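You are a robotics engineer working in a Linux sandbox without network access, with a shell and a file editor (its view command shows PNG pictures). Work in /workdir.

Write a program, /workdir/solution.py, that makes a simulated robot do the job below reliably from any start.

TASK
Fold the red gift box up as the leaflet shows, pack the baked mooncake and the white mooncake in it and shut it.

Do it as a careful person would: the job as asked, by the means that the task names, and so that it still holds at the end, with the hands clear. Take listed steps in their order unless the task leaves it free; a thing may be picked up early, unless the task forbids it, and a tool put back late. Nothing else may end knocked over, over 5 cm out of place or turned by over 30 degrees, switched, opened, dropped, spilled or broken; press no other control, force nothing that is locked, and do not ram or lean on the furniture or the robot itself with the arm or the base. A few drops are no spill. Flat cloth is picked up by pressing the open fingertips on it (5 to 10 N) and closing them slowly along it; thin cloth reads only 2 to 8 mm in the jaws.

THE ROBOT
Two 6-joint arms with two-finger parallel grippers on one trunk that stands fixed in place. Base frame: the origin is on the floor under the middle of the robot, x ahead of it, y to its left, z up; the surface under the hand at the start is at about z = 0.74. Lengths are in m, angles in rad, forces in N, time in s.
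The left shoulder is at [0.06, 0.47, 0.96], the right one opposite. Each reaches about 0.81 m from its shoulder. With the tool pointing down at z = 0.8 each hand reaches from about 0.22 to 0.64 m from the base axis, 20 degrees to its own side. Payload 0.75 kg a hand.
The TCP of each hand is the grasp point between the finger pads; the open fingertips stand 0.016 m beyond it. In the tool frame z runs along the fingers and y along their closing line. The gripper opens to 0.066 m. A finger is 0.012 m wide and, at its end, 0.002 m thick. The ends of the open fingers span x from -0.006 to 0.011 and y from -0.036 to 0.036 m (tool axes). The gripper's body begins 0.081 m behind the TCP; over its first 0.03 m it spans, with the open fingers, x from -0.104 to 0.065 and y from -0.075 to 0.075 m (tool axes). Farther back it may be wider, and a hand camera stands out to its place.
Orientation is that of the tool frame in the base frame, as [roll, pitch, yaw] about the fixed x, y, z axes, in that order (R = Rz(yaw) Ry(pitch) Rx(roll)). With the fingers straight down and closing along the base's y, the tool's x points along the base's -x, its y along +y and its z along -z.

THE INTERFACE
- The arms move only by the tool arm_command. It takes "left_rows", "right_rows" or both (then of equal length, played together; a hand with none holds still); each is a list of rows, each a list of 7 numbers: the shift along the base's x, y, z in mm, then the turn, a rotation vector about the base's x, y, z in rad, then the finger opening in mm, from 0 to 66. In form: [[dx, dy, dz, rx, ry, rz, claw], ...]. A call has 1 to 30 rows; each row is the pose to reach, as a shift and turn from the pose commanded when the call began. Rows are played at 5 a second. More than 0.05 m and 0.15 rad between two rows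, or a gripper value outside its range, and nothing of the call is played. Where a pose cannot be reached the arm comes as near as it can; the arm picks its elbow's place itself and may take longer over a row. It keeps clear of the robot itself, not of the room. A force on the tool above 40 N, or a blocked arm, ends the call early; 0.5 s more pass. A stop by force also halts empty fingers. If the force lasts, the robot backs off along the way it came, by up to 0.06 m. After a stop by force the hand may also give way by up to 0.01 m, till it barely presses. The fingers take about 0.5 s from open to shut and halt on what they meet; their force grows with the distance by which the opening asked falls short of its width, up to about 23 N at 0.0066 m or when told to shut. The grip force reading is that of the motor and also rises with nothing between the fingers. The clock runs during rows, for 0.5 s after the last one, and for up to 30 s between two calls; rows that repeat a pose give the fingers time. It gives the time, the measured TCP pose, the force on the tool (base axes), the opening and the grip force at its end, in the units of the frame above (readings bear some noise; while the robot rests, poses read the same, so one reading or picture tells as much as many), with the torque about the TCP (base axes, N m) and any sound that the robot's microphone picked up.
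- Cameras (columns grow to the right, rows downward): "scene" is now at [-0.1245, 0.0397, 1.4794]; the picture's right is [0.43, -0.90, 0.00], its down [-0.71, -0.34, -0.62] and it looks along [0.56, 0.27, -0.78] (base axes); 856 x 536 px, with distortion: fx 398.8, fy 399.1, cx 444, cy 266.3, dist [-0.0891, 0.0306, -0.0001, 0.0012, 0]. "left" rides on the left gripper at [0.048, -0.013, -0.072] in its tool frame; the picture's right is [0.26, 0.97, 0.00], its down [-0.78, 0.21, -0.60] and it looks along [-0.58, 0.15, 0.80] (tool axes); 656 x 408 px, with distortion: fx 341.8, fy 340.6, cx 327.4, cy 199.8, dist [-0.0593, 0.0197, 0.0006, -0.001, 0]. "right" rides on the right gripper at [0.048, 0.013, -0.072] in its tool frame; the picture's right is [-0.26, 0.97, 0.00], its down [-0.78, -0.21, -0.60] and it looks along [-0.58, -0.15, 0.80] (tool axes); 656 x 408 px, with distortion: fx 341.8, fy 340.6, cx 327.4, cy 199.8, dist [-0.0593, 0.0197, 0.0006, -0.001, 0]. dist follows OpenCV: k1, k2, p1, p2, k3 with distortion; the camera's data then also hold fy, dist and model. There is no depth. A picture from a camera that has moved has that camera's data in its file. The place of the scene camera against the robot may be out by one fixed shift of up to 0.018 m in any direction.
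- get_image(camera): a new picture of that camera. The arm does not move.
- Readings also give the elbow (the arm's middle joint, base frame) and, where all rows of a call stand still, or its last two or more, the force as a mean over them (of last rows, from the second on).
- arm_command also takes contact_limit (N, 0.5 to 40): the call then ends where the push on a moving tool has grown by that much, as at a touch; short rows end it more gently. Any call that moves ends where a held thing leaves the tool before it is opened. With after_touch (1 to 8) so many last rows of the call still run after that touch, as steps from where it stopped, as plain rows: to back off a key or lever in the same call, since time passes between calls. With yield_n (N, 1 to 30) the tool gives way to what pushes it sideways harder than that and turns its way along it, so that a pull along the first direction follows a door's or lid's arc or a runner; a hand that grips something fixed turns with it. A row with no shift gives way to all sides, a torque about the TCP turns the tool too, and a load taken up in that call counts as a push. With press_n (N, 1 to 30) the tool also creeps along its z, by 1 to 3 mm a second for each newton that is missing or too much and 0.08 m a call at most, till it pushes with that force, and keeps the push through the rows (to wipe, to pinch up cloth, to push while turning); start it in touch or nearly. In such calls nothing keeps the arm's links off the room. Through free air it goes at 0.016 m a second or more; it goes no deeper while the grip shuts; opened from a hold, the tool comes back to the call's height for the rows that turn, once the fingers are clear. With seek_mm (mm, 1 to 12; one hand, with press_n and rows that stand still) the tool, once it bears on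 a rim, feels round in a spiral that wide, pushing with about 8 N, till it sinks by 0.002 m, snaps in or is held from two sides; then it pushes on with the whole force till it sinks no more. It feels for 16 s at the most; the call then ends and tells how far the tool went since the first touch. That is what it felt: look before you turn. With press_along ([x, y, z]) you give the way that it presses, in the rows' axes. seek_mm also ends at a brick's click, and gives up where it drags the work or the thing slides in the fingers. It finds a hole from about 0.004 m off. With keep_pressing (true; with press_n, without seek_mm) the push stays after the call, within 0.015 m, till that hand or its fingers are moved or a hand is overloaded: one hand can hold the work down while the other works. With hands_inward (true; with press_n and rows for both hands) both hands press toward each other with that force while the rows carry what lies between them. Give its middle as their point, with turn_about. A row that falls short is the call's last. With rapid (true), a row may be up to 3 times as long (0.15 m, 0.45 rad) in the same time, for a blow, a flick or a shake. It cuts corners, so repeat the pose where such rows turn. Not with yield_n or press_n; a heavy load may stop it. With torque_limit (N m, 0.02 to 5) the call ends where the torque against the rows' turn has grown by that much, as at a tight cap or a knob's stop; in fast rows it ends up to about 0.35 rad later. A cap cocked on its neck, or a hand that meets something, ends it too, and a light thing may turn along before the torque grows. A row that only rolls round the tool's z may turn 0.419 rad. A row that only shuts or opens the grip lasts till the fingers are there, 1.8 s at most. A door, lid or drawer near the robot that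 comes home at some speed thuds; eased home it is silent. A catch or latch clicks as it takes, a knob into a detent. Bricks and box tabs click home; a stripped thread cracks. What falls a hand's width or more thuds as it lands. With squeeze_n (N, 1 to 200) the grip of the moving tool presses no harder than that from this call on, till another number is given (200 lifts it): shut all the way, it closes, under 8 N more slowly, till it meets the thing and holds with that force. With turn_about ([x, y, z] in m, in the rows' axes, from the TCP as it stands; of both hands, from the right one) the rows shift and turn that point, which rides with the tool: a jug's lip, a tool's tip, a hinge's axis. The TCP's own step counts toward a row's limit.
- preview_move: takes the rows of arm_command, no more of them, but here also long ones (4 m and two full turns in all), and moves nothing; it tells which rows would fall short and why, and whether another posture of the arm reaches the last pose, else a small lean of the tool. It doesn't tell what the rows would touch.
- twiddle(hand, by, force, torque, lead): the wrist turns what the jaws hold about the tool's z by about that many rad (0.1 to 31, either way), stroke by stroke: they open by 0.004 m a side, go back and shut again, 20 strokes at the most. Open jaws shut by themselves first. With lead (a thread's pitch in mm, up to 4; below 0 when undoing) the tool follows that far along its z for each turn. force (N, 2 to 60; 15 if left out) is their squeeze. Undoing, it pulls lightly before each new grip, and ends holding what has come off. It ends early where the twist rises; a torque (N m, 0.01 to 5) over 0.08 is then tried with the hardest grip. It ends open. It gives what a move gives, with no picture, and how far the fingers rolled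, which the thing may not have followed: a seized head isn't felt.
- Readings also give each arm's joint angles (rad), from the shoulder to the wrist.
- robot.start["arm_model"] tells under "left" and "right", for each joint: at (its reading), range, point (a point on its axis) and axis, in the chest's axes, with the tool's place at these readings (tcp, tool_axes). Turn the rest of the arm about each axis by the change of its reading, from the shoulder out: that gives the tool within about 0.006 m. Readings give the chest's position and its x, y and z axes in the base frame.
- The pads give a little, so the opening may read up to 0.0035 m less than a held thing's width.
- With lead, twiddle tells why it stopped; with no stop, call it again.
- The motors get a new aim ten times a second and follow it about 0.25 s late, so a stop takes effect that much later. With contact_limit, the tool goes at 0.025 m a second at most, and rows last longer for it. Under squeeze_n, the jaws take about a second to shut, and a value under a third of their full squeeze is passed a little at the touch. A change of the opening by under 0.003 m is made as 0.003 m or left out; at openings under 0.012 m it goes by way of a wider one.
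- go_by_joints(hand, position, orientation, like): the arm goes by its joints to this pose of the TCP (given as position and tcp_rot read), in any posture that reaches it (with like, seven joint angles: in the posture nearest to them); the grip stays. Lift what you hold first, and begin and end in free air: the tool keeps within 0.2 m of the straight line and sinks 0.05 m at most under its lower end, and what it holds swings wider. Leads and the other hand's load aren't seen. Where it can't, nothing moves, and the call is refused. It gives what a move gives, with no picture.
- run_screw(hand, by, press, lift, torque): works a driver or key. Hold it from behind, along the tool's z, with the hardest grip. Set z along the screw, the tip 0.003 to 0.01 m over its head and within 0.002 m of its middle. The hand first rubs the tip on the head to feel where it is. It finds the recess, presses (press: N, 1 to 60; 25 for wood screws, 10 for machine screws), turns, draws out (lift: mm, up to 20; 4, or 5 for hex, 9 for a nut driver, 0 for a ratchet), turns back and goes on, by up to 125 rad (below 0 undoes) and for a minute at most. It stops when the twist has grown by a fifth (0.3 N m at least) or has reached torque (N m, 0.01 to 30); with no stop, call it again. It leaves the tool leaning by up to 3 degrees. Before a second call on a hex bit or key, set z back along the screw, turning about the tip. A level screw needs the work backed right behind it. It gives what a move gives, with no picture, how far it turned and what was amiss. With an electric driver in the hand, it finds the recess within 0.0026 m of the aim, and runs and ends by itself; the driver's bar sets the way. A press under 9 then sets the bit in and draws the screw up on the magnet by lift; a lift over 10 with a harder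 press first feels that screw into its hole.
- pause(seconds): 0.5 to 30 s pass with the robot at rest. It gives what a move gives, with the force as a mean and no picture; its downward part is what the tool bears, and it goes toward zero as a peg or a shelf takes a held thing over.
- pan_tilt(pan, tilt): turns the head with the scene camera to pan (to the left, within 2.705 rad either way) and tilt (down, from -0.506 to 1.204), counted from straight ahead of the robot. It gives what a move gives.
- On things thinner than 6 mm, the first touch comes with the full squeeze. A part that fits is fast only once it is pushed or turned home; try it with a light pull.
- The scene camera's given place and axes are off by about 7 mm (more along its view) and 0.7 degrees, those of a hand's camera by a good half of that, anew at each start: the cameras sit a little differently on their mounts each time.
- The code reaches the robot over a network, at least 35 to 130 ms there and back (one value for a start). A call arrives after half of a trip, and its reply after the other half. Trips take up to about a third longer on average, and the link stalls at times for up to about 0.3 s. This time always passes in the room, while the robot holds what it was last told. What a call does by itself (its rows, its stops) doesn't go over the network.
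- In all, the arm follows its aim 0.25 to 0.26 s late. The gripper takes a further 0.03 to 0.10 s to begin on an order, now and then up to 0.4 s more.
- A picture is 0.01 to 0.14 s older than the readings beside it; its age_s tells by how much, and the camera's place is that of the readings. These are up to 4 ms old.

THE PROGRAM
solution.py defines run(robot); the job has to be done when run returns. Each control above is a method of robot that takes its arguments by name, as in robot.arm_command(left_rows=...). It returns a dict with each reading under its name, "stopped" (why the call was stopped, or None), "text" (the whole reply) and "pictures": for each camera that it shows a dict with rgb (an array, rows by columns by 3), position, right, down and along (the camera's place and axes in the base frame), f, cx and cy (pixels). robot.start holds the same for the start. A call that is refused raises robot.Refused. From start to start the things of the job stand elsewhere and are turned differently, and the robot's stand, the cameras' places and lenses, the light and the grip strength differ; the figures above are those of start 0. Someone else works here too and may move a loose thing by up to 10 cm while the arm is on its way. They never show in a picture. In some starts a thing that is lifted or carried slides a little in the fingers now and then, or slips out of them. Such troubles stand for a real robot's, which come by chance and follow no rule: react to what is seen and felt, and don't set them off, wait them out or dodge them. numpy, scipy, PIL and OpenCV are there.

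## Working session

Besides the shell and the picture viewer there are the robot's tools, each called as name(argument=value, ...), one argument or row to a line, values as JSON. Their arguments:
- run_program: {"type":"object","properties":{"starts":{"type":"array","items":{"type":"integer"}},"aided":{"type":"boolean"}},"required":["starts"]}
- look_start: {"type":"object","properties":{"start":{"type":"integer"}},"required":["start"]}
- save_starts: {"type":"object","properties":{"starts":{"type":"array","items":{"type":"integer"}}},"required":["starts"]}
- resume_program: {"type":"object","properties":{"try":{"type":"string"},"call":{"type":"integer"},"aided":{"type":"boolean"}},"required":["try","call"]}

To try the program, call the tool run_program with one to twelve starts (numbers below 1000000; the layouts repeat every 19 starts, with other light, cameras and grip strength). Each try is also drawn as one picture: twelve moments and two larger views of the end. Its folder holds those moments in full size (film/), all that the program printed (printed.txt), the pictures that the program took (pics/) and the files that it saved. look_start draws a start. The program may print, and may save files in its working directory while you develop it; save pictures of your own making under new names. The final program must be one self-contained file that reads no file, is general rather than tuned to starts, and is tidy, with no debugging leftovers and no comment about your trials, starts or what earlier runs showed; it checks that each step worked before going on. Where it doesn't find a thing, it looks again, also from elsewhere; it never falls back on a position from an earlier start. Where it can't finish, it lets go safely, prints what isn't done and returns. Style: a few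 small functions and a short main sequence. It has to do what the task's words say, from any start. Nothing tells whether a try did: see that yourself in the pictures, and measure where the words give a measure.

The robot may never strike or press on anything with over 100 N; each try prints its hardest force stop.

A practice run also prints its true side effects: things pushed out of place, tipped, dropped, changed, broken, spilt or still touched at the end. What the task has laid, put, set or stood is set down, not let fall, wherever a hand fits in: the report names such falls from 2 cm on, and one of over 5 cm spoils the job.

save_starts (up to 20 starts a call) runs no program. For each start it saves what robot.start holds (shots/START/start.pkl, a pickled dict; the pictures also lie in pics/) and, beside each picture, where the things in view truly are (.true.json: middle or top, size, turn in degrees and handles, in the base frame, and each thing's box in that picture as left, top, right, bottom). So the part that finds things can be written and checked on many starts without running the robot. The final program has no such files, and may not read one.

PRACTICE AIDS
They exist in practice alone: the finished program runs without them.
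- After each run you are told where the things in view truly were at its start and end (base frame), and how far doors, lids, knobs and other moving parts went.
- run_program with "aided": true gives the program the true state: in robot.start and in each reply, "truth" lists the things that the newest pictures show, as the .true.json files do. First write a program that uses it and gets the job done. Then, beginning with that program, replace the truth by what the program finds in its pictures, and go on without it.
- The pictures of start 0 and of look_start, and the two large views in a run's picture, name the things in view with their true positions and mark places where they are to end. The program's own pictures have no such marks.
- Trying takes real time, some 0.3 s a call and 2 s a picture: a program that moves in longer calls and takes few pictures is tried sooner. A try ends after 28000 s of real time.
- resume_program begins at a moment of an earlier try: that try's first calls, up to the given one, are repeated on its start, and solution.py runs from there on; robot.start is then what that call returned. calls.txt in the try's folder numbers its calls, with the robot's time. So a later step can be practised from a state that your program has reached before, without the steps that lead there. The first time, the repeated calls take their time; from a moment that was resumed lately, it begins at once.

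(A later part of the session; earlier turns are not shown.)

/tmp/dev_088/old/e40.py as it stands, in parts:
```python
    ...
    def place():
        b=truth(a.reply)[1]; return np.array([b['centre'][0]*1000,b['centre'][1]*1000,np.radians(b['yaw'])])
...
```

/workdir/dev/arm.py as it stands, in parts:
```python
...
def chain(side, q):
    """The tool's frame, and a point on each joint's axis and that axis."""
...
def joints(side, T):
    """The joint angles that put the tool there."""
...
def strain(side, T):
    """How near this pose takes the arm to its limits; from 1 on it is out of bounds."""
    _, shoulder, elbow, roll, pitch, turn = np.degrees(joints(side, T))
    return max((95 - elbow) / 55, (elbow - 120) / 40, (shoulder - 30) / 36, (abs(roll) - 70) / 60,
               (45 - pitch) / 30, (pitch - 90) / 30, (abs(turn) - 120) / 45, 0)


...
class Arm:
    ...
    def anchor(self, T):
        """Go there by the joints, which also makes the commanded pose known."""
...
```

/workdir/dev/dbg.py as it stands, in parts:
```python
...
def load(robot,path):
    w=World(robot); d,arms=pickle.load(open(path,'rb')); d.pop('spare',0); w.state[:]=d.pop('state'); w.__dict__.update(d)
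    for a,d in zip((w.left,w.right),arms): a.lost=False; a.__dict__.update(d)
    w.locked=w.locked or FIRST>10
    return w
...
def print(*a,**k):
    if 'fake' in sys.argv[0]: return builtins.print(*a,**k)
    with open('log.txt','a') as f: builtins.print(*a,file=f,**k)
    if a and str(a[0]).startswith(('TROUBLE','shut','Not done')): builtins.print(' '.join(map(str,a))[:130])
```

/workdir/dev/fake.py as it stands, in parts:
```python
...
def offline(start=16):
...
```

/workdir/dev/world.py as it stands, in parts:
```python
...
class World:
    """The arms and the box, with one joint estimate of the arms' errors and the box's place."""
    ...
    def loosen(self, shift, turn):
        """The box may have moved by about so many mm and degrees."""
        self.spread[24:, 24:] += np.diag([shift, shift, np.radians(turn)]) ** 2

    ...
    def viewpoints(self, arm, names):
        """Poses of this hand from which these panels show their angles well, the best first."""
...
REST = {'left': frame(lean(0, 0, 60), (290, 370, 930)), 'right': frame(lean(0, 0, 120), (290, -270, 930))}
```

```bash
cd /workdir; sed -n 400,763p dev/steps.py
```

```text
    tips = [point + 10 * normal for point, normal, _, _ in faces]
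    for _ in range(4):
        across = tips[0] - tips[1] - axis * ((tips[0] - tips[1]) @ axis)
        gap, across = min(np.linalg.norm(across), 66), unit(across) * finger
        R = np.array([np.cross(across, axis), across, axis]).T
        T = frame(R, np.mean(tips, 0) - R @ TIP)
        for tip, (point, normal, room, side) in zip(tips, faces):
            points = apply(T, (FINGER + Y * gap / 2) * (1, side, 1))
            tip += normal * (CARD / 2 + room - ((points[points @ up < 27] - point) @ normal).min())
    return hinge @ T, gap


def round_corner(world, name, how, start, end, inside):
    """The way of two fingers that turn an ear; they first tip its side out a little, and at last set it upright."""
    side, path = PANELS[name][0], []
    now = world.angles[side]
    for angle in np.linspace(start - 15, end, int((end - start) / 9) + 3):
        tipped = np.interp(angle, (start - 15, start + 10), (now, min(now, 82))) if inside else np.interp(angle, (110, end), (now, 91))
        clear = np.interp(angle, (start - 15, start + (5 if inside else 60)), (6, 0))
        path.append(straddle(world.hinge(name, {side: tipped}), *how, angle, inside, clear))
    return path


def turn_ear(world, arm, name, how, end, inside):
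    path = round_corner(world, name, how, world.angles[name], end, inside)
    (T, gap), rest, side = path[0], 0.56 * end, PANELS[name][0]
    world.travel(arm, raised(T, 45), gap)
    world.handled = [name]
    arm.go(T, pace=12)
    arm.follow(path, 6, squeeze_n=10)
    rep(world,arm,'   in')  #D
    world.robot.pause(seconds=2)
    world.expect(side, min(world.angles[side], 82) if inside else 90, 4)
    arm.follow(round_corner(world, name, how, rest - 5, end, inside)[::-1], 12, squeeze_n=200)
    arm.rise(45, 66)
    world.expect(name, rest, 6)
    world.loosen(2, 1)


def fold_ear(world, name):
    """Bend an ear in against a finger inside its side, then pinch it flat to the side, so that it stays turned in."""
    x, y = np.sign(PANELS[name][1]) * (-1, 1)
    spots = [(40 * x, 20 * y), (40 * x, -20 * y), (0, -30 * y), (45 * x, 62 * y)]

    def plan():
        hinge, moves = world.hinge(name), []
        for arm, finger, turn, tilt in product(world.arms, (1, -1), (-50, 0, 50), (0, 10, 18, 26)):
            how = lean(bearing(SHOULDER[arm.side] - hinge[:3, 3]) + turn, tilt, 0)[:, 2], finger
            path = [straddle(hinge, *how, *stage, 0) for stage in EAR_STAGES]
            moves.append(Move(arm, path, 4 * (1 - abs(how[0] @ hinge[:3, 1])), how=how))
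        return pair(world, moves, [name, PANELS[name][0]], holds(world, spots), [{name: 90}], 'fold the ' + name)

    for _ in range(4):
        move, holder = station(world, TWO_HANDS_Y, plan)
        arm = move.arm
        world.park(arm)
        hold(world, holder, 15)
        world.travel(arm, raised(move.path[0][0], 55), 66)
        world.check(arm)
        if world.angles[name] < 40:
            turn_ear(world, arm, name, move.how, 100, True)
            world.check(arm)
            print(name,'seen %.1f'%world.angles[name],tstr(arm.reply))  #D
        turn_ear(world, arm, name, move.how, 165, False)
        world.inspect(arm, name)
        holder.arm.rise(40)
        print(name,'seen %.1f'%world.angles[name],tstr(arm.reply))  #D
        if world.angles[name] > 72:
            return
    raise Trouble(f'the {name} does not stay in')


def roll_over(world, how, upright, end):
    """The way of a fingertip that rolls the front wall up and over while the other finger comes down behind it."""
    slant, finger, along = how
    hinge, path = world.hinge('front'), []
    out, side = hinge[:3, 0], hinge[:3, 1]
    front, bent = world.angles['front'], world.angles['top'] + world.angles['inner']
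    stages = [(a, bent, 3 * (a - front) / (upright - front)) for a in np.arange(front - 8, upright, 8)]
    stages += [(upright, b, min(3 + (b - bent) / 10, 5)) for b in np.linspace(bent, end, int((end - bent) / 11) + 2)]
    for front, bent, force in stages:
        top, total = np.interp(bent, (0, 105, 152, 180), (0, 92, 95, 58)), front + bent
        panel = world.box() @ fold({'front': front, 'top': top, 'inner': bent - top})['inner']
        tilt = np.interp(total, (60, 180, 250), (30, 15, 0))
        R = rot(side, tilt) @ rot(out, slant) @ lean(0, 0, bearing(finger * out))
        tip = apply(panel, (along, -109.6 - np.interp(total, (60, 150, 230), (44, 41, 38)), 0))
        points = apply(inv(panel), tip + (FINGER - TIP) * (1, -finger, 1) @ R.T)
        tip -= panel[:3, 2] * points[abs(points[:, 1] + 134) < 25, 2].max()
        gap = (CARD / 2 + np.interp(total, (170, 210), (8, 0)) - (tip - hinge[:3, 3]) @ out) / np.cos(np.radians(tilt))
        gap = np.clip(gap, 45 if total < 180 else 0, 66)
        push = panel[:3, 2] * max(force, 0)
        push = push * (total < 235) - out * (push @ out) * (180 < total < 235)
        path.append((frame(R, tip - R @ (TIP - Y * finger * gap / 2)), gap, push))
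    return path


def pinch_wall(world, arm, R):
    """Squeeze the foot of the inner wall out to the slots, rocking the hand to ease the tabs along and in."""
    def astride(gap, height, tilt=0):
        return fingertip(rot(world.box()[:3, 0], tilt) @ R, apply(world.box(), (0, gap / 2 - 53, height)))

    arm.follow([(astride(31, 5), 31, -10 * Z)] * 2 + [(astride(31, 9), 31)], 5, squeeze_n=8)
    print(' seat',fine(arm.reply))  #D
    arm.follow([(astride(max(gap + 5, 9), 9), gap) for gap in (24, 21, 18, 15, 12, 9, 6, 0, 0, 0)], 8, squeeze_n=200)
    print(' shut',arm.opening,fine(arm.reply))  #D
    for tilt in (6, -6, 4, -7):
        arm.follow([(astride(9, 9, tilt), 0)] * 2, 4)
        print(' tilt',tilt,arm.opening,fine(arm.reply),arm.clicks)  #D
    arm.go(astride(9, 9, -3), 30, squeeze_n=200)
    arm.go(astride(9, 70), 30, pace=15)
    print(' open',fine(arm.reply))  #D
    top = fingertip(R, apply(world.box(), (0, -46, 54)))
    arm.go(raised(top, 10), 0)
    arm.settle()
    arm.follow([(top,), (top, 0, -24 * Z), (top, 0, -24 * Z)], 6)
    print(' press',fine(arm.reply),arm.clicks)  #D
    arm.rise(40)


def lock_front(world):
    """Roll the front wall over its ears and press it down until both its tabs click into the bottom."""
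    wall, clicks = family(['front']), world.clicks()

    def plan():
        moves = [Move(arm, roll_over(world, (slant, finger, 0), 90, 180), abs(slant) / 100, how=(slant, finger, 0))
                 for arm, slant, finger in product(world.arms, range(-30, 31, 10), (1, -1))]
        return pair(world, moves, wall + ['fear+', 'fear-'], holds(world, [(0, 30), (0, 40), (0, 20)]),
                    [{'front': 90, 'top': 45}, {'front': 90, 'top': 90}], 'lock the front wall')

    for _ in range(4):
        move, holder = station(world, TWO_HANDS_Y, plan)
        arm, R = move.arm, move.path[-1][0][:3, :3]
        world.park(arm)
        hold(world, holder, 15)
        world.handled = wall
        if world.angles['front'] < 75:
            world.travel(arm, frame(p=12 * world.hinge('front')[:3, 0] + 30 * Z) @ move.path[0][0], 66)
            world.check(arm)
            path = roll_over(world, move.how, 90, 150)
            arm.go(*path[0], pace=12)
            arm.follow(path, 6, squeeze_n=10)
            print(' rolled',fine(arm.reply))  #D
        else:
            world.travel(arm, fingertip(R, apply(world.box(), (0, -40, 70))), 40)
        pinch_wall(world, arm, R)
        holder.arm.rise(70)
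        world.loosen(3, 1)
        world.locked = world.clicks() >= clicks + 2
        for name, angle in zip(wall + ['side+', 'side-', 'fear+', 'fear-'], (89.5, 85, 94, 91, 91, 89.6, 89.6)):
            world.expect(name, angle, 0 if world.locked else 3)
        if world.locked:
            world.handled = []
            return world.inspect(arm)
        world.inspect(arm, *wall)
    raise Trouble('the front wall does not lock')


def lid_angles(world, total):
    """The back wall's and the lid's angles when the lid is pushed to this angle to the table."""
    back = min(total - max(world.angles['lid'], 0), 89)
    return {'back': back, 'lid': total - back}


def touching(world, name, angles, R, spot, finger=0, gap=0):
    """The pose with this fingertip at a spot of the lid or flap, and the finger just touching its outside."""
    panel, ends = world.panel(name, angles), np.array(PANELS[name][3])[:, 1]
    T = frame(R, apply(panel, (0, spot, 0)) - R @ (TIP + Y * finger * gap / 2))
    _, along, depth = apply(inv(panel), hull(T, gap)[len(BODY):]).T
    return frame(p=-panel[:3, 2] * depth[(ends.min() < along) & (along < ends.max() + 2)].max()) @ T, gap


def with_wall_hold(world, moves, what):
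    """The left hand's best move at the lid, and a press on the front wall by the right one, leaning well away."""
    point, obstacles = apply(world.box(), (0, -47, 54.3)), world.obstacles(list(PANELS))
    holders = [Move(world.right, [(fingertip(world.box()[:3, :3] @ lean(-90, tilt, 0), point), 0)], (58 - tilt) / 20)
               for tilt in (58, 53, 48)]
    return best(world, moves, obstacles, what), best(world, holders, obstacles, 'hold the box')


def push_lid(world, move, holder):
    """Push the lid along the move's path; the holding hand pushes back, lest the box tip over toward it."""
    (T, gap, *_), behind = move.path[0], world.box()[:3, 1]
    world.park(move.arm)
    hold(world, holder, 22)
    world.travel(move.arm, frame(p=40 * behind) @ T, gap)
    move.arm.go(frame(p=12 * behind) @ T, pace=15)
    move.arm.settle()
    world.handled = ['back', 'lid']
    move.arm.follow(move.path[:4], 8)
    holder.arm.go(push=5.5 * behind - 22 * Z, pace=4)
    rep(world,move.arm,' 4')  #D
    move.arm.follow(move.path[4:10], 8)
    rep(world,move.arm,' 10')  #D
    move.arm.follow(move.path[10:], 8)
    rep(world,move.arm,' in')  #D


def wing_grips(world):
    moves = []
    for arm, (s, wing), flip, tilt in product(world.arms, ((1, 'wing+'), (-1, 'wing-')), (0, 180), (0, 15, -15)):
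        R = world.panel(wing)[:3, :3] @ rot(Z, tilt) @ rot(Y, -90 * s) @ rot(Z, 90 + flip)
        points = [apply(world.panel(wing, {'back': angle}), (103 * s, 153, CARD / 2)) for angle in range(0, 49, 8)]
        moves.append(Move(arm, [(frame(R, point - R @ TIP), 24) for point in points], abs(tilt) / 100))
    return pair(world, moves, family(['back']), holds(world, [(0, 15), (0, 5), (0, 25)]), [{'back': 48}], 'lift the lid')


def lift_lid(world):
    """Take the flat lid by a wing and lift it so far that a finger gets under it afterwards."""
    move, holder = station(world, LID_Y, lambda: wing_grips(world))
    arm, path = move.arm, [T for T, _ in move.path]
    world.park(arm)
    hold(world, holder, 15)
    world.travel(arm, raised(path[0], 45), 24)
    world.handled = ['back']
    arm.go(path[0], pace=10)
    arm.follow([(path[0], 0)] * 3, 20, squeeze_n=8)
    arm.follow([(T,) for T in path[1:]], 8)
    print('   lifted',arm.opening,tstr(arm.reply))  #D
    arm.follow([(path[4],), (path[2],), (path[2], 24), (path[2],), (raised(path[2], 60),)], 12, squeeze_n=200)
    world.expect('back', 14, 6)
    return holder.arm


def lid_pushes(world):
    totals = np.linspace(world.angles['back'] + world.angles['lid'], 99, 16)
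    moves = [Move(world.left, [touching(world, 'lid', lid_angles(world, total),
                                        world.box()[:3, :3] @ lean(azimuth, 49 - total / 7, azimuth + flip), 188) for total in totals],
                  abs(azimuth - 90) / 200) for azimuth, flip in product((70, 90, 110, 130), (90, -90))]
    return with_wall_hold(world, moves, 'raise the back wall')


def stand_back(world):
    """Push the lid at its far end until the back wall stands against its ears."""
    move, holder = station(world, LID_Y, lambda: lid_pushes(world))
    push_lid(world, move, holder)
    world.robot.pause(seconds=3)
    move.arm.follow(move.path[:4:-1], 15)
    holder.arm.go(push=-10 * Z)
    move.arm.go(frame(p=55 * world.box()[:3, 1]) @ move.arm.aim, pace=15)
    world.expect('back', 42, 6)
    return holder.arm


def raise_back(world):
    for _ in range(6):
        if world.angles['back'] > 33:
            return
        arm = lift_lid(world) if slope(world, 'back', 145) < 8 else stand_back(world)
        arm.rise(70)
        world.expect('lid', 1, 4)
        world.loosen(3, 1)
        world.inspect(arm, 'back', 'lid')
        print('back seen',astr(world.angles),'|',tstr(arm.reply))  #D
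    raise Trouble('the back wall does not stay up')


def astride_lid(world, how, total, reach=1.0):
    """One fingertip on the lid at this angle; once the lid is low enough, the other one backs the box from behind.
    With less reach the fingers lie closer together, near the lid's hinge."""
    slant, finger = how
    R = world.box()[:3, :3] @ rot(X, -np.interp(total, (148, 184), (41, 6.5))) @ rot(Y, slant) @ lean(0, 0, -90 * finger)
    spot = np.interp(total, (85, 138, 148, 184), (186, 156, 161, 166))
    return touching(world, 'lid', lid_angles(world, total), R, 107 + reach * (spot - 107), finger, 8 + 58 * reach)


def tuck_flap(world, move, helper, R, bend):
    """Bend the flap in against the finger behind the box, and lead its edge down behind the front wall."""
    arm, behind, force, down = move.arm, world.box()[:3, 1], 6.0, -move.arm.push[2]

    def on_flap(back, total, flap):
        return touching(world, 'flap', {'back': back, 'lid': total - back, 'flap': flap}, R, 225)

    def both(*stages):
        why = arm.play([(*astride_lid(world, move.how, low), -down * Z - push * behind) for low, *_, push in stages],
                       [(*on_flap(*angles), push * behind) for _, *angles, push in stages])
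        if why:
            raise Trouble(f'the arms stopped short: {why}')
        rep(world,helper,' %d %d %d %d %.0f'%tuple(stages[-1])); print('       l err',(inv(world.box())@arm.pose()-inv(world.box())@arm.aim)[:3,3],down)  #D

    flap = world.angles['flap']
    over = on_flap(90, AJAR - 2, flap - 32)[0]
    helper.follow([(helper.aim,), (frame(p=8 * Z - 45 * behind) @ helper.aim,), (frame(p=-35 * behind) @ over,), (over,)], 14)
    both(*np.linspace((AJAR, 90, AJAR - 2, flap - 26, 0), (AJAR + 1, 90, AJAR, 80, 3), 8))
    bent, lowered = (AJAR + 1, 84, AJAR + 3, bend), (160, 89, 158, bend - 4)
    both(*np.linspace((AJAR + 1, 90, AJAR, 80, 3), (*bent, force), 6))
    for _ in range(4):
        miss = (helper.aim - helper.pose() - arm.aim + arm.pose())[:3, 3] @ behind
        if miss < 1.5:
            break
        force += min(miss, 4)
        both(*[(*bent, force)] * 2)
    both(*np.linspace((*bent, force), (*lowered, 0.7 * force), 8))
    for _ in range(3):
        miss = (arm.pose() - arm.aim)[2, 3]
        if miss < 1:
            break
        down += min(miss, 3)
        both(*[(*lowered, 0.7 * force)] * 2)
    both(*np.linspace((*lowered, 0.7 * force), (163, 89, 157, 70, 0), 4))
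    helper.go(frame(p=30 * Z - 30 * behind) @ helper.aim, pace=15)


def lid_closers(world):
    """A lid that has been bent before is pushed at its hinge till the back wall is up, lest its wings catch on the ears."""
    start, bent = min(world.angles['back'] + world.angles['lid'], 135), world.angles['lid'] > 15
    upright = min(world.angles['lid'] + 92, AJAR - 2)
    stages = ([*np.linspace((start, 0), (upright, 0), 10), *np.linspace((upright, 0.1), (AJAR, 1), 8)] if bent
              else np.linspace((start, 1), (AJAR, 1), 16))
    pushes = [np.interp(total, (start, 140), (0, 1)) * (-2.5 * world.box()[:3, 1] - 6 * reach * Z) for total, reach in stages]
    moves = [Move(world.left, [(*astride_lid(world, how, *stage), push) for stage, push in zip(stages, pushes)],
                  abs(how[0]) / 100, how=how) for how in product((0, -12, 12), (1, -1))]
    return with_wall_hold(world, moves, 'shut the lid')


def lower_lid(world):
    """Push the lid down; the other hand first holds the front wall, then tucks the flap in behind it."""
    move, holder = station(world, LID_Y, lambda: lid_closers(world))
    arm = move.arm
    push_lid(world, move, holder)
    for bend in (112, 118, 124):
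        arm.insist(-Z, 12)
        tuck_flap(world, move, holder.arm, holder.path[0][0][:3, :3], bend)
        rep(world,arm,' alone')  #D
        arm.go(*astride_lid(world, move.how, 172), -7 * Z, pace=5)
        rep(world,arm,' 172')  #D
        if (arm.pose() - arm.aim)[2, 3] < 7:
            break
        arm.go(*move.path[-1], pace=5)
        world.expect('flap', 60, 5)
    else:
        raise Trouble('the flap does not go in behind the front wall')
    arm.follow([(*astride_lid(world, move.how, total), -4 * Z) for total in (176, 180.5)], 5)
    arm.insist(-Z, 10)
    rep(world,arm,' down')  #D
    arm.follow([(frame(p=up * Z + back * world.box()[:3, 1]) @ arm.aim, 66) for up, back in ((10, 10), (60, 20), (100, 40))], 10)
    world.loosen(5, 2)
    world.park(arm)
    return holder.arm


def stays_shut(world, arm):
    """Whether the box looks shut. Till then the hands keep clear of a lid that has sprung open again."""
    def expect(*angles):
        for name, angle in zip(('back', 'lid', 'flap'), angles):
            world.expect(name, angle, 3)

    expect(46, 38, 60)
    world.robot.pause(seconds=6)
    for _ in world.tour(arm, (), 3):
        expect(88, 94, 84)
        if world.look(arm):
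            return world.angles['back'] + world.angles['lid'] > 174
        expect(46, 38, 60)
    return False


def shut_lid(world):
    for _ in range(3):
        arm = lower_lid(world)
        if stays_shut(world, arm):
            print('shut',astr(world.angles),'|',fine(arm.reply,('back','lid','flap','wing+','wing-','bear+','bear-','front')))  #D
            return
        world.inspect(arm, 'back', 'lid', 'flap')
    raise Trouble('the lid does not stay shut')
```

```bash
cd /workdir; cat dev/cakes.py dev/dbg.py; cat dev/sum.sh dev/callno.sh
```

```text
# ---------------------------------------------------------------- the cakes
GRIP_HEIGHT, ASIDE_Y = 17, -180            # where the fingertips take a cake; where cakes wait, out of the way


def grip(centre, heading, tilt):
    R = rot(rot(Z, heading) @ X, tilt) @ lean(0, 0, heading)
    return frame(R, centre + Z * GRIP_HEIGHT - R @ TIP)


def cake_views(world, arm, T, around):
    """Poses from which to look at a cake: first from behind this gripping pose, if any, then from straight above."""
    if T is not None:
        yield raised(T, 15) @ frame(p=(25, 0, -50))
    turns = [lean(0, 0, heading) @ rot(Y, tilt) for heading in range(0, 360, 30) for tilt in (15, 30)]
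    aside = apply(inv(arm.mount), (0, -30, 210))
    moves = [Move(arm, [(frame(R, around - R @ aside), 66)], (R @ inv(arm.mount)[:3, 2])[2]) for R in turns]
    for move in world.rank(moves, world.obstacles())[:6:2]:
        yield move.path[0][0]


def look_at_cake(world, arm, name, T, around):
    for pose in cake_views(world, arm, T, around):
        world.travel(arm, pose, 66)
        view = arm.view()
        DEBUGPIC(view)  #D
        cake = search_cake(view, name == 'baked', around, 120)
        print('   cake',name,NPIC,around,'seen',cake,'true',CAKE_TRUTH(arm.reply,name))  #D
        if cake is not None:
            return cake
    raise Trouble(f'the {name} cake is not where it should be')


def find_cake(world, name):
    """Where a cake stands; if that is not known, the hands' cameras search the box and the table."""
    for spot in [world.box()[:3, 3]] + [np.array([world.edge + 140, y, TABLE]) for y in range(-160, 440, 140)]:
        if name not in world.cakes:
            arm = world.left if spot[1] > 0 else world.right
            world.park(arm.other)
            with suppress(Trouble):
                world.cakes[name] = look_at_cake(world, arm, name, None, spot)
    if name not in world.cakes:
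        raise Trouble(f'cannot find the {name} cake')
    return world.cakes[name]


def reach_for_cake(world, name, goals, hows, spare, room):
    """Choose how to carry a cake to one of these places, and bring the open fingers to just over it."""
    for _ in range(6):
        cake = world.cakes.pop(name)
        obstacles, world.cakes[name] = world.obstacles(spare), cake
        moves = [Move(arm, [(grip(cake, *how), 66), (raised(grip(goal, *how), 2), room - 1)],
                      penalty + abs(how[1]) / 100 + max(-how[1], 0) / 100, how=how, goal=goal)
                 for arm, (goal, penalty), how in product(world.arms, goals, hows)]
        move = best(world, moves, obstacles, f'carry the {name} cake')
        arm = move.arm
        NOTE('cake %s'%(move.how,), move)  #D
        world.park(arm.other)
        world.cakes[name] = seen = look_at_cake(world, arm, name, move.path[0][0], cake)
        if np.linalg.norm(seen - cake) > 12:
            continue
        world.travel(arm, raised(grip(seen, *move.how), 45), 66)
        arm.go(raised(arm.aim, -23), pace=12)
        arm.settle()
        view = arm.view()
        DEBUGPIC(view)  #D
        close = search_cake(view, name == 'baked', seen, 20, 0.5)
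        print('   close',NPIC,None if close is None else close-seen)  #D
        if close is not None and np.linalg.norm(close - seen) < 8:
            world.cakes[name] = close
            return move
        arm.rise(40)
    raise Trouble(f'the {name} cake does not show under the fingers')


def carry_cake(world, name, goals, hows, spare, room):
    """Take a cake with a light grip and set it down at one of these places, opening by so much; gives where it stands."""
    find_cake(world, name)
    move = reach_for_cake(world, name, goals, hows, spare, room)
    arm, cake = move.arm, world.cakes.pop(name)
    start, end, obstacles = grip(cake, *move.how), grip(move.goal, *move.how), world.obstacles()
    near = np.linalg.norm(np.linspace(cake, move.goal, 30)[:, None, :2] - obstacles[:, :2], axis=2).min(0) < 42
    height = min(obstacles[near, 2].max(initial=TABLE) - TABLE, 55) + 12
    arm.follow([(raised(start, 18),), (start,)], 8)
    arm.follow([(start, 0)], 40, squeeze_n=4)
    arm.follow([(start, 0)] * 5, 40)
    print('   grip %.1f'%arm.opening,arm.reply[arm.side+'_gripper_force'],'height',height)  #D
    if not 45 < arm.opening < 58:
        raise Trouble(f'the {name} cake is not in the fingers')
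    arm.laden = True
    arm.go(raised(start, height), pace=12)
    arm.go(raised(end, height + TABLE - move.goal[2]), pace=15)
    arm.go(raised(end, 9), pace=12)
    arm.settle()
    DEBUGPIC(arm.view())  #D
    print('   grip %.1f'%arm.opening,arm.reply[arm.side+'_gripper_force'],'true',CAKE_TRUTH(arm.reply,name))  #D
    arm.go(end, pace=4)
    arm.laden = False
    arm.follow([(end, room)] * 4, 40, squeeze_n=200)
    arm.rise(55)
    return look_at_cake(world, arm, name, end, move.goal)


def clear_table(world, slack):
    """Stand the cakes aside, so that the blank can be moved about; a far one is handed on from arm to arm."""
    hows, slots = list(product(range(0, 360, 20), (0, 15, -15, 30, -30))), max(world.edge + 55, 335) + np.array([0, 95])
    for name in sorted(set(CAKES) - set(world.packed), key=lambda name: world.cakes.get(name, Y)[1]) * 2:
        if world.cakes.get(name, Y)[1] > ASIDE_Y + slack:
            others = np.array([cake for other, cake in world.cakes.items() if other != name] + [(0, 0, 0)])
            card = apply(world.box(), world.card()[1])
            goals = [np.array([x, y, TABLE]) for y in (ASIDE_Y, -20) for x in slots[0] + 19 * np.arange(-4, 11) if x > world.edge + 50]
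            goals = [(goal, abs(goal[0] - slots).min() / 60 if goal[1] == ASIDE_Y else 3) for goal in goals
                     if np.linalg.norm((card - goal)[:, :2], axis=1).min() > 55 and np.linalg.norm(others - goal, axis=1).min() > 74]
            world.cakes[name] = carry_cake(world, name, goals, hows, (), 62)


def pack_cake(world, name):
    """Set a cake down in the box, beside the other one."""
    def in_box():
        return apply(inv(world.box()), find_cake(world, name))

    if not (abs(in_box()[:2]) < (80, 50)).all():
        slide(world, LID_Y)
    world.inspect(world.right)
    spots = [-np.sign(x) * np.clip(61 - abs(x), 31, 45) for x, _, _ in world.packed.values()] or (31, -31)
    hows = list(product(np.degrees(world.place[2]) + np.array([40, -40, 140, -140]), (0, 8, -8)))
    for _ in range(3):
        x, y, _ = in_box()
        print('   packed',in_box(),tstr(world.right.reply))  #D
        if 16 < abs(x) < 47 and -11 < y < 22:
            world.packed[name] = np.array([x, y, CARD])
            del world.cakes[name]
            return
        world.cakes[name] = carry_cake(world, name, [(apply(world.box(), (x, 2.5, CARD)), 0) for x in spots], hows,
                                       set(PANELS) - set(family(['lid'])), 59)
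    raise Trouble(f'the {name} cake is not in its place')
import pickle,time
np.set_printoptions(precision=1,suppress=True,linewidth=200)
NAMES={'front wall':'front','wall top':'top','inner wall':'inner','back wall':'back','lid':'lid','lid flap':'flap'}
for a_,b_ in (('right','+'),('left','-')):
    NAMES.update({a_+' side':'side'+b_,a_+' front ear':'fear'+b_,a_+' back ear':'bear'+b_,a_+' lid wing':'wing'+b_})
def truth(o):
    t={x['name'].replace('red gift box','').strip():x for x in o.get('truth') or []}
    return {NAMES[k]:v['now'] for k,v in t.items() if 'now' in v and k in NAMES}, t.get('')
def astr(a): return ' '.join(f'{k}={v:.0f}' for k,v in sorted(a.items()) if abs(v)>1.5 and not (a.get('top',0)>80 and a.get('inner',0)>84 and k[:3] in ('fro','top','inn','sid','fea','bea','win') and -7<v-90<(11 if k[0]=='w' else 7)))
def tstr(o):
    a,b=truth(o)
    return astr(a)+(f" box {np.array(b['centre'])*1000} {b['yaw']:.0f} t{b['tilt']}" if b else '')
NPIC=[0]; SKIM=[]
def DEBUG(w,arm,view,box,fit,spread=None,unsure=()):
    NPIC[0]+=1
    pickle.dump((view.picture,box,spread,dict(w.angles),dict(w.doubt),unsure,truth(arm.reply)[0]),open(f'look{NPIC[0]:03d}.pkl','wb'))
    if fit is None: print('look',NPIC[0],'none mis %.2f'%w.misfit); return
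    if fit.share<0.75 or w.misfit>0.04: print('look',NPIC[0],arm.side[0],'n',fit.count,'share %.2f mis %.2f'%(fit.share,w.misfit),'step',fit.step[:3],np.degrees(fit.step[3:]),astr(fit.angles))
    cv2.imwrite(f'look{NPIC[0]:03d}.jpg',draw(view,fit.box,fit.angles,fit.info,1,str(NPIC[0]))[...,::-1])
def tip(side,gap): return np.array([3.7,side*gap/2,16.3])
def rep(w,arm,tag='',s=1):
    B=inv(w.box()); T=B@arm.pose(); A=B@arm.aim
    print(tag,arm.side[0],'tip',apply(T,tip(s,arm.opening)),'err',T[:3,3]-A[:3,3],'gap %.0f'%arm.opening,'F',np.array(arm.reply[arm.side+'_wrist_force']),'|',tstr(arm.reply))
def save(w,name='w.pkl'):
    pickle.dump(({k:v for k,v in w.__dict__.items() if k not in('robot','left','right','place','arms','lens')},[{k:v for k,v in a.__dict__.items() if k not in('robot','reply','error','lens','other')} for a in (w.left,w.right)]),open(name,'wb'))
def load(robot,path):
    w=World(robot); d,arms=pickle.load(open(path,'rb')); d.pop('spare',0); w.state[:]=d.pop('state'); w.__dict__.update(d)
    for a,d in zip((w.left,w.right),arms): a.lost=False; a.__dict__.update(d)
    w.locked=w.locked or FIRST>10
    return w
def start_from_truth(robot):
    w=World(robot); b=truth(robot.start)[1]
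    w.place[:]=b['centre'][0]*1000,b['centre'][1]*1000,np.radians(b['yaw']); w.loosen(3,1)
    return w
def NOTE(what,*moves):
    t='  plan '+what
    for m in moves:
        R=m.path[0][0][:3,:3]
        t+=' | %s cost %.2f tilt %.0f az %.0f cam %.0f'%(m.arm.side[0],m.cost,np.degrees(np.arccos(-R[2,2])),np.degrees(np.arctan2(-R[1,2],-R[0,2])),np.degrees(np.arctan2(R[1,0],R[0,0])))
    print(t)
EDGES=[230,320,185,250,305,185,250,300,290,250,265,245,285,300,270,300,305,255,295]
def SOUND(arm):
    t=[l for l in arm.reply['text'].split('\n') if any(k in l.lower() for k in ('sound','click','heard','microphone'))]
    if t: print('SOUND',t,[k for k in arm.reply if 'sound' in k or 'hear' in k])
    return t
def DEBUGPIC(view):
    NPIC[0]+=1
    pickle.dump((view.picture,view.pose),open(f'pic{NPIC[0]:03d}.pkl','wb'))
def fine(o,names=('front','top','inner','fear+','fear-','side+','side-')):
    a=truth(o)[0]; s=' '.join(f'{k}={a[k]:.1f}' for k in names if k in a)
    if all(k in a for k in ('front','top','inner')): s+=' tab %s'%apply(fold(a)['inner'],(45,-161.8,CARD/2))[1:].round(2).tolist()
    return s
def CAKE_TRUTH(o,name):
    return next((np.array(x['centre'])*1000 for x in o.get('truth') or [] if x['name']==name+' mooncake'),None)
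FIRST,LAST,STATE=0,99,None
def BEGIN(w):
    return (load(w.robot,STATE),FIRST) if STATE else (w,0)
def MARK(w,i):
    save(w,f'w{i}.pkl'); t=w.robot.pause(seconds=0.5+i/100)['time_s']
    print('==',i,STEPS[i][0].__name__,*STEPS[i][1:],'t=%.0f'%t,'cpu %.0f'%time.process_time(),'wall %.0f'%(time.time()-T0))
    return i<=LAST
T0=time.time()
_run=run
def run(robot):
    if STATE: robot.start['pictures']={s:robot.get_image(camera=s)['pictures'][s] for s in ('left','right')}
    _run(robot)

import builtins,sys
def print(*a,**k):
    if 'fake' in sys.argv[0]: return builtins.print(*a,**k)
    with open('log.txt','a') as f: builtins.print(*a,file=f,**k)
    if a and str(a[0]).startswith(('TROUBLE','shut','Not done')): builtins.print(' '.join(map(str,a))[:130])
#!/bin/bash
# sum.sh RUN : troubles and step times
for d in /workdir/runs/$1_start*; do echo "--- $(basename $d) $(grep -E '^==' $d/log.txt | awk '{for(i=1;i<=NF;i++) if($i ~ /^t=/) printf "%s ", substr($i,3)}')"; awk '/^==/{s=$2} /TROUBLE|Not done|^shut|Traceback|surprise|STOP|arrive/{print s": "substr($0,1,150)}' $d/log.txt | head -${2:-7}; done
#!/bin/bash
# callno.sh RUNDIR STEP : the call at which that step begins
d=/workdir/runs/$1; t=$(grep -E "^== $2 " $d/log.txt | sed 's/.* t=\([0-9]*\).*/\1/'); awk -v t=$t '$4=="pause" && ($2-t)^2<1.2 {print}' $d/calls.txt
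```

```bash
cd /workdir; cut -c1-260 runs/095_start2/log.txt | head -90
```

```text
== 0 get_bearings t=6 cpu 1 wall 5
search ['1.00 360 330 56', '0.85 305 365 -124']
cake True 0.98 0.43
cake False 0.88 0.39
survey [  1. 360. 330.   1.] {'baked': array([ 430.2, -114.4,  740. ]), 'white': array([280.7,  58.3, 740. ])}
mount left [ 3.  -0.5  2.7]
calib left [True, True, True, True, True] [-0.2  0.4  0.5 -5.  -0.9  1.3] [-0.5  1.4  6.7] [363.2 320.7] 54.4  box [370. 330. 741.] 56 t0
   arrive right [-0.8 -7.3 13.4] [0. 0. 0.] False
mount right [-3.   1.5  2.9]
   arrive right [-1.4 10.6  7.2] [0. 0. 0.] False
   arrive right [ -1.4 -17.8 -10.2] [0. 0. 0.] False
   arrive right [-17.2 -21.5 -23.4] [0. 0. 0.] False
calib right [True, True, True] [-0.4 -0.6 -2.8  1.  -4.7 -1.4] [ -0.7  -1.  -19. ] [365.  324.6] 55.3  box [370. 330. 741.] 56 t0
   STOP right stopped in row 11 (right hand): the arm was blocked; the commanded pose is now the measure [array([297.5, 381.3, 930.4]), array([394.4, -62.4, 941.1])]
TROUBLE get_bearings () the right arm stopped short: stopped in row 11 (right hand): the arm was blocked; the commanded pose is now the measured one |  box [370. 330. 741.] 56 t0
   arrive right [-2.   0.3 23.9] [0. 0. 0.] True
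search ['1.02 365 320 55', '0.87 305 360 -125']
cake True 0.98 0.48
cake False 0.90 0.38
survey [  1. 365. 320.   1.] {'baked': array([ 433., -123.,  740.]), 'white': array([284.1,  48.8, 740. ])}
   arrive left [ 2.5 -1.2  5.1] [0. 0. 0.] True
calib left [True, True, True, True, True] [ 0.5  0.7  0.5 -4.9 -0.9  1.2] [-0.1  1.6  8.4] [364.6 325. ] 55.3  box [370. 330. 741.] 56 t0
look 17 r n 58 share 0.12 mis 0.08 step [-0.4  2.7  1.5] [-0.1 -0.1 -0.1] 
look 18 r n 15 share 0.03 mis 0.06 step [ 3.  -3.5 -2.4] [ 0.1  0.1 -0.1] 
look 19 r n 25 share 0.05 mis 0.09 step [-2.9  2.2  4.9] [-1.   1.5 -1.3] 
TROUBLE get_bearings () cannot make out the box's bottom |  box [370. 330. 741.] 56 t0
   arrive right [-0.1  2.2 13.8] [0. 0. 0.] True
search ['1.02 365 325 55', '0.87 305 365 -125']
cake True 0.98 0.46
cake False 0.90 0.38
survey [  1. 365. 325.   1.] {'baked': array([ 432.8, -117.9,  740. ]), 'white': array([283.8,  53.9, 740. ])}
   arrive left [ 3.  -0.5  7.1] [0. 0. 0.] True
calib left [True, True, True, True, True] [ 0.4  0.9  0.4 -5.  -0.9  1.1] [ 0.2  1.7 10. ] [363.7 324.9] 55.4  box [370. 330. 741.] 56 t0
look 26 r n 53 share 0.11 mis 0.08 step [-1.6 -2.2 -1.3] [0.1 0.1 0. ] 
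look 27 r n 58 share 0.12 mis 0.10 step [ 6.4 -2.8 -7.3] [-0.4  1.2 -0.5] 
TROUBLE get_bearings () cannot make out the box's bottom |  box [370. 330. 741.] 56 t0
   arrive right [ 2.7  4.4 12.7] [0. 0. 0.] True
search ['1.02 365 325 55', '0.87 305 365 -125']
cake True 0.98 0.46
cake False 0.90 0.37
survey [  1. 365. 325.   1.] {'baked': array([ 432.1, -119.2,  740. ]), 'white': array([282.3,  53.6, 740. ])}
   arrive left [6.  1.1 9.6] [0. 0. 0.] True
calib left [True, True, True, True, True] [ 0.5  1.1  0.4 -4.9 -0.9  1.1] [ 0.   1.5 11.3] [363.8 325.1] 55.4  box [370. 330. 741.] 56 t0
look 34 r n 55 share 0.11 mis 0.08 step [-0.4  2.6  1.4] [-0.  -0.  -0.1] 
look 35 r n 14 share 0.03 mis 0.06 step [-0.7  0.5  0.2] [ 0.5  0.8 -0.5] 
look 36 r n 28 share 0.05 mis 0.09 step [-6.3 -0.3  4.6] [-1.4  2.  -1.6] 
TROUBLE get_bearings () cannot make out the box's bottom |  box [370. 330. 741.] 56 t0
   arrive right [ 2.1  2.1 14.8] [0. 0. 0.] True
search ['1.02 360 325 55', '0.87 300 365 -125']
cake True 0.98 0.45
cake False 0.90 0.38
survey [  1. 360. 325.   1.] {'baked': array([ 430.3, -119.2,  740. ]), 'white': array([281.1,  54. , 740. ])}
   arrive left [ 2.7 -1.2  4.2] [0. 0. 0.] True
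calib left [True, True, True, True, True] [ 0.5  1.2  0.4 -4.9 -1.   1.1] [-0.2  1.5 11.9] [364.1 325.2] 55.5  box [370. 330. 741.] 56 t0
look 43 r n 12 share 0.03 mis 0.10 step [ 0.1 -0.3 -0.2] [ 0.  0. -0.] 
look 44 r n 14 share 0.03 mis 0.06 step [ 4.6 -2.7 -0.4] [ 0.1  0.2 -0.1] 
look 45 r n 21 share 0.04 mis 0.08 step [-6.7  1.   6.4] [-1.1  1.6 -1.3] 
TROUBLE get_bearings () cannot make out the box's bottom |  box [370. 330. 741.] 56 t0
   arrive right [ 2.2  2.1 16.2] [0. 0. 0.] True
search ['1.03 365 325 55', '0.87 305 365 -125']
cake True 0.98 0.45
cake False 0.91 0.38
survey [  1. 365. 325.   1.] {'baked': array([ 434.9, -119. ,  740. ]), 'white': array([285.1,  54. , 740. ])}
   arrive left [ 1.6 -2.9  4. ] [0. 0. 0.] True
calib left [True, True, True, True, True] [ 0.5  1.3  0.3 -5.  -0.9  1.1] [-0.   1.5 12.3] [364. 325.] 55.5  box [370. 330. 741.] 56 t0
look 52 r n 52 share 0.10 mis 0.08 step [-0.4  2.8  1.5] [-0.1 -0.  -0.1] 
look 53 r n 16 share 0.04 mis 0.06 step [ 2.5 -3.9 -3.4] [ 0.2  0.3 -0.2] 
look 54 r n 15 share 0.03 mis 0.09 step [-7.5 -1.3  4.3] [-1.1  1.7 -1.4] 
TROUBLE get_bearings () cannot make out the box's bottom |  box [370. 330. 741.] 56 t0
Not done (cannot make out the box's bottom): get_bearings, lay_out, lift_edge top, crease side+, crease side-, fold_ear fear+, fold_ear bear+, fold_ear fear-, fold_ear bear-, crease front, lock_front, lift_edge wing+, lift_edge wing-, lift_edge flap, crease wi
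```

```bash
cd /workdir; ls runs/095_start2 | head -30; sed -n 1,50p runs/095_start2/calls.txt | cut -c1-330
```

```text
calls.txt
film
film.png
log.txt
look001.jpg
look001.pkl
look002.jpg
look002.pkl
look003.jpg
look003.pkl
look004.jpg
look004.pkl
look005.jpg
look005.pkl
look006.jpg
look006.pkl
look007.jpg
look007.pkl
look008.jpg
look008.pkl
look009.jpg
look009.pkl
look010.jpg
look010.pkl
look011.jpg
look011.pkl
look012.jpg
look012.pkl
look013.jpg
look013.pkl
1 1.5 s go_by_joints
2 4.4 s go_by_joints
3 5.5 s pause
4 5.5 s get_image
5 9.0 s arm_command
6 9.1 s get_image
7 10.7 s arm_command
8 10.7 s get_image
9 13.5 s arm_command
10 13.5 s get_image
11 18.1 s arm_command
12 18.2 s get_image
13 24.3 s arm_command
14 25.4 s arm_command
15 25.4 s get_image
16 31.5 s arm_command
17 34.3 s arm_command
18 34.3 s get_image
19 38.9 s arm_command
20 41.9 s arm_command
21 42.6 s go_by_joints
22 42.7 s get_image
23 43.9 s arm_command
24 44.6 s go_by_joints
25 44.7 s get_image
26 47.5 s arm_command
27 48.3 s go_by_joints
28 48.3 s get_image
29 53.0 s arm_command
30 53.8 s go_by_joints
31 53.9 s get_image
32 57.4 s arm_command
33 58.2 s arm_command
34 59.0 s arm_command
35 59.9 s arm_command
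36 60.7 s arm_command
37 63.5 s arm_command
38 64.4 s go_by_joints
39 64.5 s get_image
40 67.6 s arm_command
41 68.4 s go_by_joints
42 68.5 s get_image
43 70.0 s arm_command
44 70.1 s get_image
45 72.8 s arm_command
46 72.9 s get_image
47 77.5 s arm_command
48 77.6 s get_image
49 83.8 s arm_command
50 84.8 s arm_command
```

```bash
cd /workdir; cat dev/fake.py | head -60; ls shots | head -30; ls runs/095_start2/pics | head -20; cat runs/095_start2/pics/*022*right.json 2>/dev/null | head -40
```

```text
"""A kinematic stand-in for the robot, for checking plans offline."""
import pickle,sys,numpy as np,time
sys.path.insert(0,'/workdir'); import solution as S
from scipy.spatial.transform import Rotation
class Fake:
    Refused=RuntimeError
    def __init__(s,start=16):
        s.start=pickle.load(open(f'/workdir/shots/{start}/start.pkl','rb')); s.r=dict(s.start); s.t=0; s.n=0
    def sync(s,w):
        s.w=w
    def out(s,side,T,gap=None):
        q=S.joints(side,T); q=q+S.give(side,q,np.zeros(3)); T=S.chain(side,q)[0]
        s.r[side+'_position']=list(T[:3,3]/1000); s.r[side+'_tcp_rot']=list(Rotation.from_matrix(T[:3,:3]).as_euler('xyz'))
        s.r[side+'_joint angles']=np.insert(q*(np.array([-1,1,1,-1,1,-1]) if side=='left' else 1),2,0)
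        if gap is not None: s.r[side+"_finger_gap"]=(55 if gap==42 else 52 if gap==0 and s.soft else 8.6 if gap==0 and s.wall else gap)/1000
        s.n+=1; return dict(s.r,stopped=None)
    def go_by_joints(s,hand,position,orientation,like=None):
        s.t+=3; return s.out(hand,S.frame(Rotation.from_euler('xyz',orientation).as_matrix(),np.array(position)*1000))
    soft=wall=False
    def arm_command(s,left_rows=None,right_rows=None,**o):
        s.wall=o.get('squeeze_n')==12
        s.soft=o.get('squeeze_n',4 if s.soft else 0)==4
        s.r['heard']='click click' if o.get('squeeze_n')==8 else None
        for side,rows in (('left',left_rows),('right',right_rows)):
            if rows:
                p=np.zeros(7)
                for r in rows:
                    assert np.linalg.norm(np.array(r[:3])-p[:3])<50,(r,p)
                    assert (Rotation.from_rotvec(r[3:6])*Rotation.from_rotvec(p[3:6]).inv()).magnitude()<0.15,(r,p)
                    p=np.array(r)
                s.t+=len(rows)*0.2+0.6; res=s.out(side,getattr(s.w,side).command,rows[-1][6])
        return res
    def get_image(s,camera): return s.start
    def pause(s,seconds): s.t+=seconds; return dict(s.r,time_s=s.t)
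def offline(start=16):
    import json
    f=Fake(start); init=S.World.__init__
    def new(self,robot): init(self,robot); robot.sync(self)
    S.World.__init__=new
    def look(self,arm,*a,**k):
        f.n+=1; f.pics+=1; self.doubt={k:2 for k in self.doubt}; self.spread[24:,24:]=np.diag([1,1,1e-4])
        for n in a:
            if n.startswith('wing'): self.angles[n]=max(self.angles[n],96) if self.angles[n]>80 else self.angles[n]
        return True
    def survey(self,measure):
        P=json.load(open('/workdir/dev/trueposes.json'))[start]
        t={c['name']:c for c in json.load(open(f'/workdir/shots/{start}/pics/000_scene.true.json'))['things']}
        if not self.cakes and not self.packed:
            self.place[:]=P[0]*1000,P[1]*1000,P[2]; self.cakes={n:np.array([*t[n+' mooncake']['centre'][:2],.74])*1000 for n in S.CAKES}
        self.loosen(18,4); measure(self.left)
    f.pics=0
    S.World.look=look; S.World.survey=survey; S.Arm.view=lambda *a:None; S.DEBUGPIC=lambda *a:None; S.save=lambda *a:None
    S.search_cake=lambda v,b,around,r,l=0:around; S.table_front=lambda v:S.EDGES[start]; S.tstr=lambda o:''; S.rep=lambda *a:None
    return f
if __name__=='__main__':
    f=offline(int(sys.argv[1]) if sys.argv[1:] else 16); t=time.time()
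    if sys.argv[2:]: S.LAST=int(sys.argv[2])
    S.run(f); print('sim',f.t,'calls',f.n,'pics',f.pics,'cpu',time.time()-t)
0
1
10
11
12
13
14
15
16
17
18
2
3
4
5
6
7
8
9
000_left.json
000_left.png
000_right.json
000_right.png
000_scene.json
000_scene.png
005_scene.json
005_scene.png
007_left.json
007_left.png
010_left.json
010_left.png
012_left.json
012_left.png
015_left.json
015_left.png
019_left.json
019_left.png
023_left.json
023_left.png
```

```bash
cd /workdir; cat > /tmp/v2.py <<'E'
import sys; sys.argv=['fake']; sys.path.insert(0,'/workdir/dev'); import fake; S=fake.S; import numpy as np
f=fake.offline(2); w=S.World(f)
for a in w.arms: a.anchor(S.REST[a.side])
w.place[:]=363,321,np.radians(54.4); w.cakes={'baked':np.array([430.,-114,740]),'white':np.array([280.,58,740])}
w.loosen(3,1)
for T in w.viewpoints(w.right,['bottom'])[:14]:
    q=S.joints('right',T); _,p,_=S.chain('right',q)
    print(T[:3,3].round(),np.degrees(q).round(),'elbow',p[2].round(),'wrist',p[3].round(),'%.2f'%S.strain('right',T))
E
python3 /tmp/v2.py; for n in 023 025 029 032; do ls runs/095_start2/pics/${n}*; done; python3 - <<'E'
import json,glob
for f in sorted(glob.glob('/workdir/runs/095_start2/pics/*right.json'))[:7]:
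    j=json.load(open(f)); print(f[-14:],{k:j[k] for k in j if k in('position','along')})
E
```

```text
[264.  14. 952.] [ 67.  17.  94.   2.  40. -24.] elbow [ 117. -338. 1230.] wrist [ 229.  -80. 1125.] 0.18
[186.  57. 959.] [78. 20. 88. -7. 43. 22.] elbow [  92. -316. 1223.] wrist [ 150.  -36. 1132.] 0.13
[288.  87. 904.] [ 68.  34.  75.   1.  41. -23.] elbow [ 143. -268. 1174.] wrist [ 252.   -6. 1077.] 0.37
[353.   9. 968.] [ 56.  23.  81.   9.  47. -68.] elbow [ 156. -326. 1213.] wrist [ 317.  -84. 1141.] 0.26
[228. 120. 909.] [75. 36. 70. -4. 44. 17.] elbow [ 118. -252. 1166.] wrist [ 193.   27. 1082.] 0.46
[354.  84. 916.] [ 61.  39.  64.   6.  48. -62.] elbow [ 175. -264. 1155.] wrist [ 319.   -9. 1089.] 0.57
[308. 153. 861.] [ 68.  53.  48.   1.  49. -22.] elbow [ 163. -214. 1092.] wrist [ 273.   59. 1034.] 0.86
[266. 176. 865.] [73. 56. 42. -2. 52. 14.] elbow [ 143. -201. 1080.] wrist [ 231.   83. 1038.] 0.96
[138. 128. 988.] [ 85.  31.  63. -10.  57.  58.] elbow [  77. -263. 1185.] wrist [ 102.   35. 1161.] 0.58
[193. 173. 931.] [80. 47. 47. -7. 57. 52.] elbow [ 105. -215. 1122.] wrist [ 157.   80. 1104.] 0.88
[ 428.   46. 1003.] [  52.   40.   45.    9.   66. -100.] elbow [ 207. -283. 1152.] wrist [ 392.  -48. 1176.] 0.90
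runs/095_start2/pics/023_left.json
runs/095_start2/pics/023_left.png
runs/095_start2/pics/032_right.json
runs/095_start2/pics/032_right.png
000_right.json {'position': [0.2407, 0.026, 1.1114], 'along': [0.5708, -0.1622, -0.8049]}
028_right.json {'position': [0.2764, 0.0331, 0.997], 'along': [0.2092, 0.6698, -0.7125]}
032_right.json {'position': [0.283, 0.0373, 0.9845], 'along': [0.1864, 0.6943, -0.6951]}
035_right.json {'position': [0.1357, 0.1236, 0.9882], 'along': [0.6886, 0.3488, -0.6358]}
039_right.json {'position': [0.4612, -0.0258, 1.0559], 'along': [-0.3529, 0.6804, -0.6423]}
072_right.json {'position': [0.2388, -0.0899, 0.9981], 'along': [0.2433, 0.8185, -0.5203]}
075_right.json {'position': [0.077, 0.0598, 1.0419], 'along': [0.7042, 0.3974, -0.5883]}ls: cannot access 'runs/095_start2/pics/025*': No such file or directory
ls: cannot access 'runs/095_start2/pics/029*': No such file or directory
```

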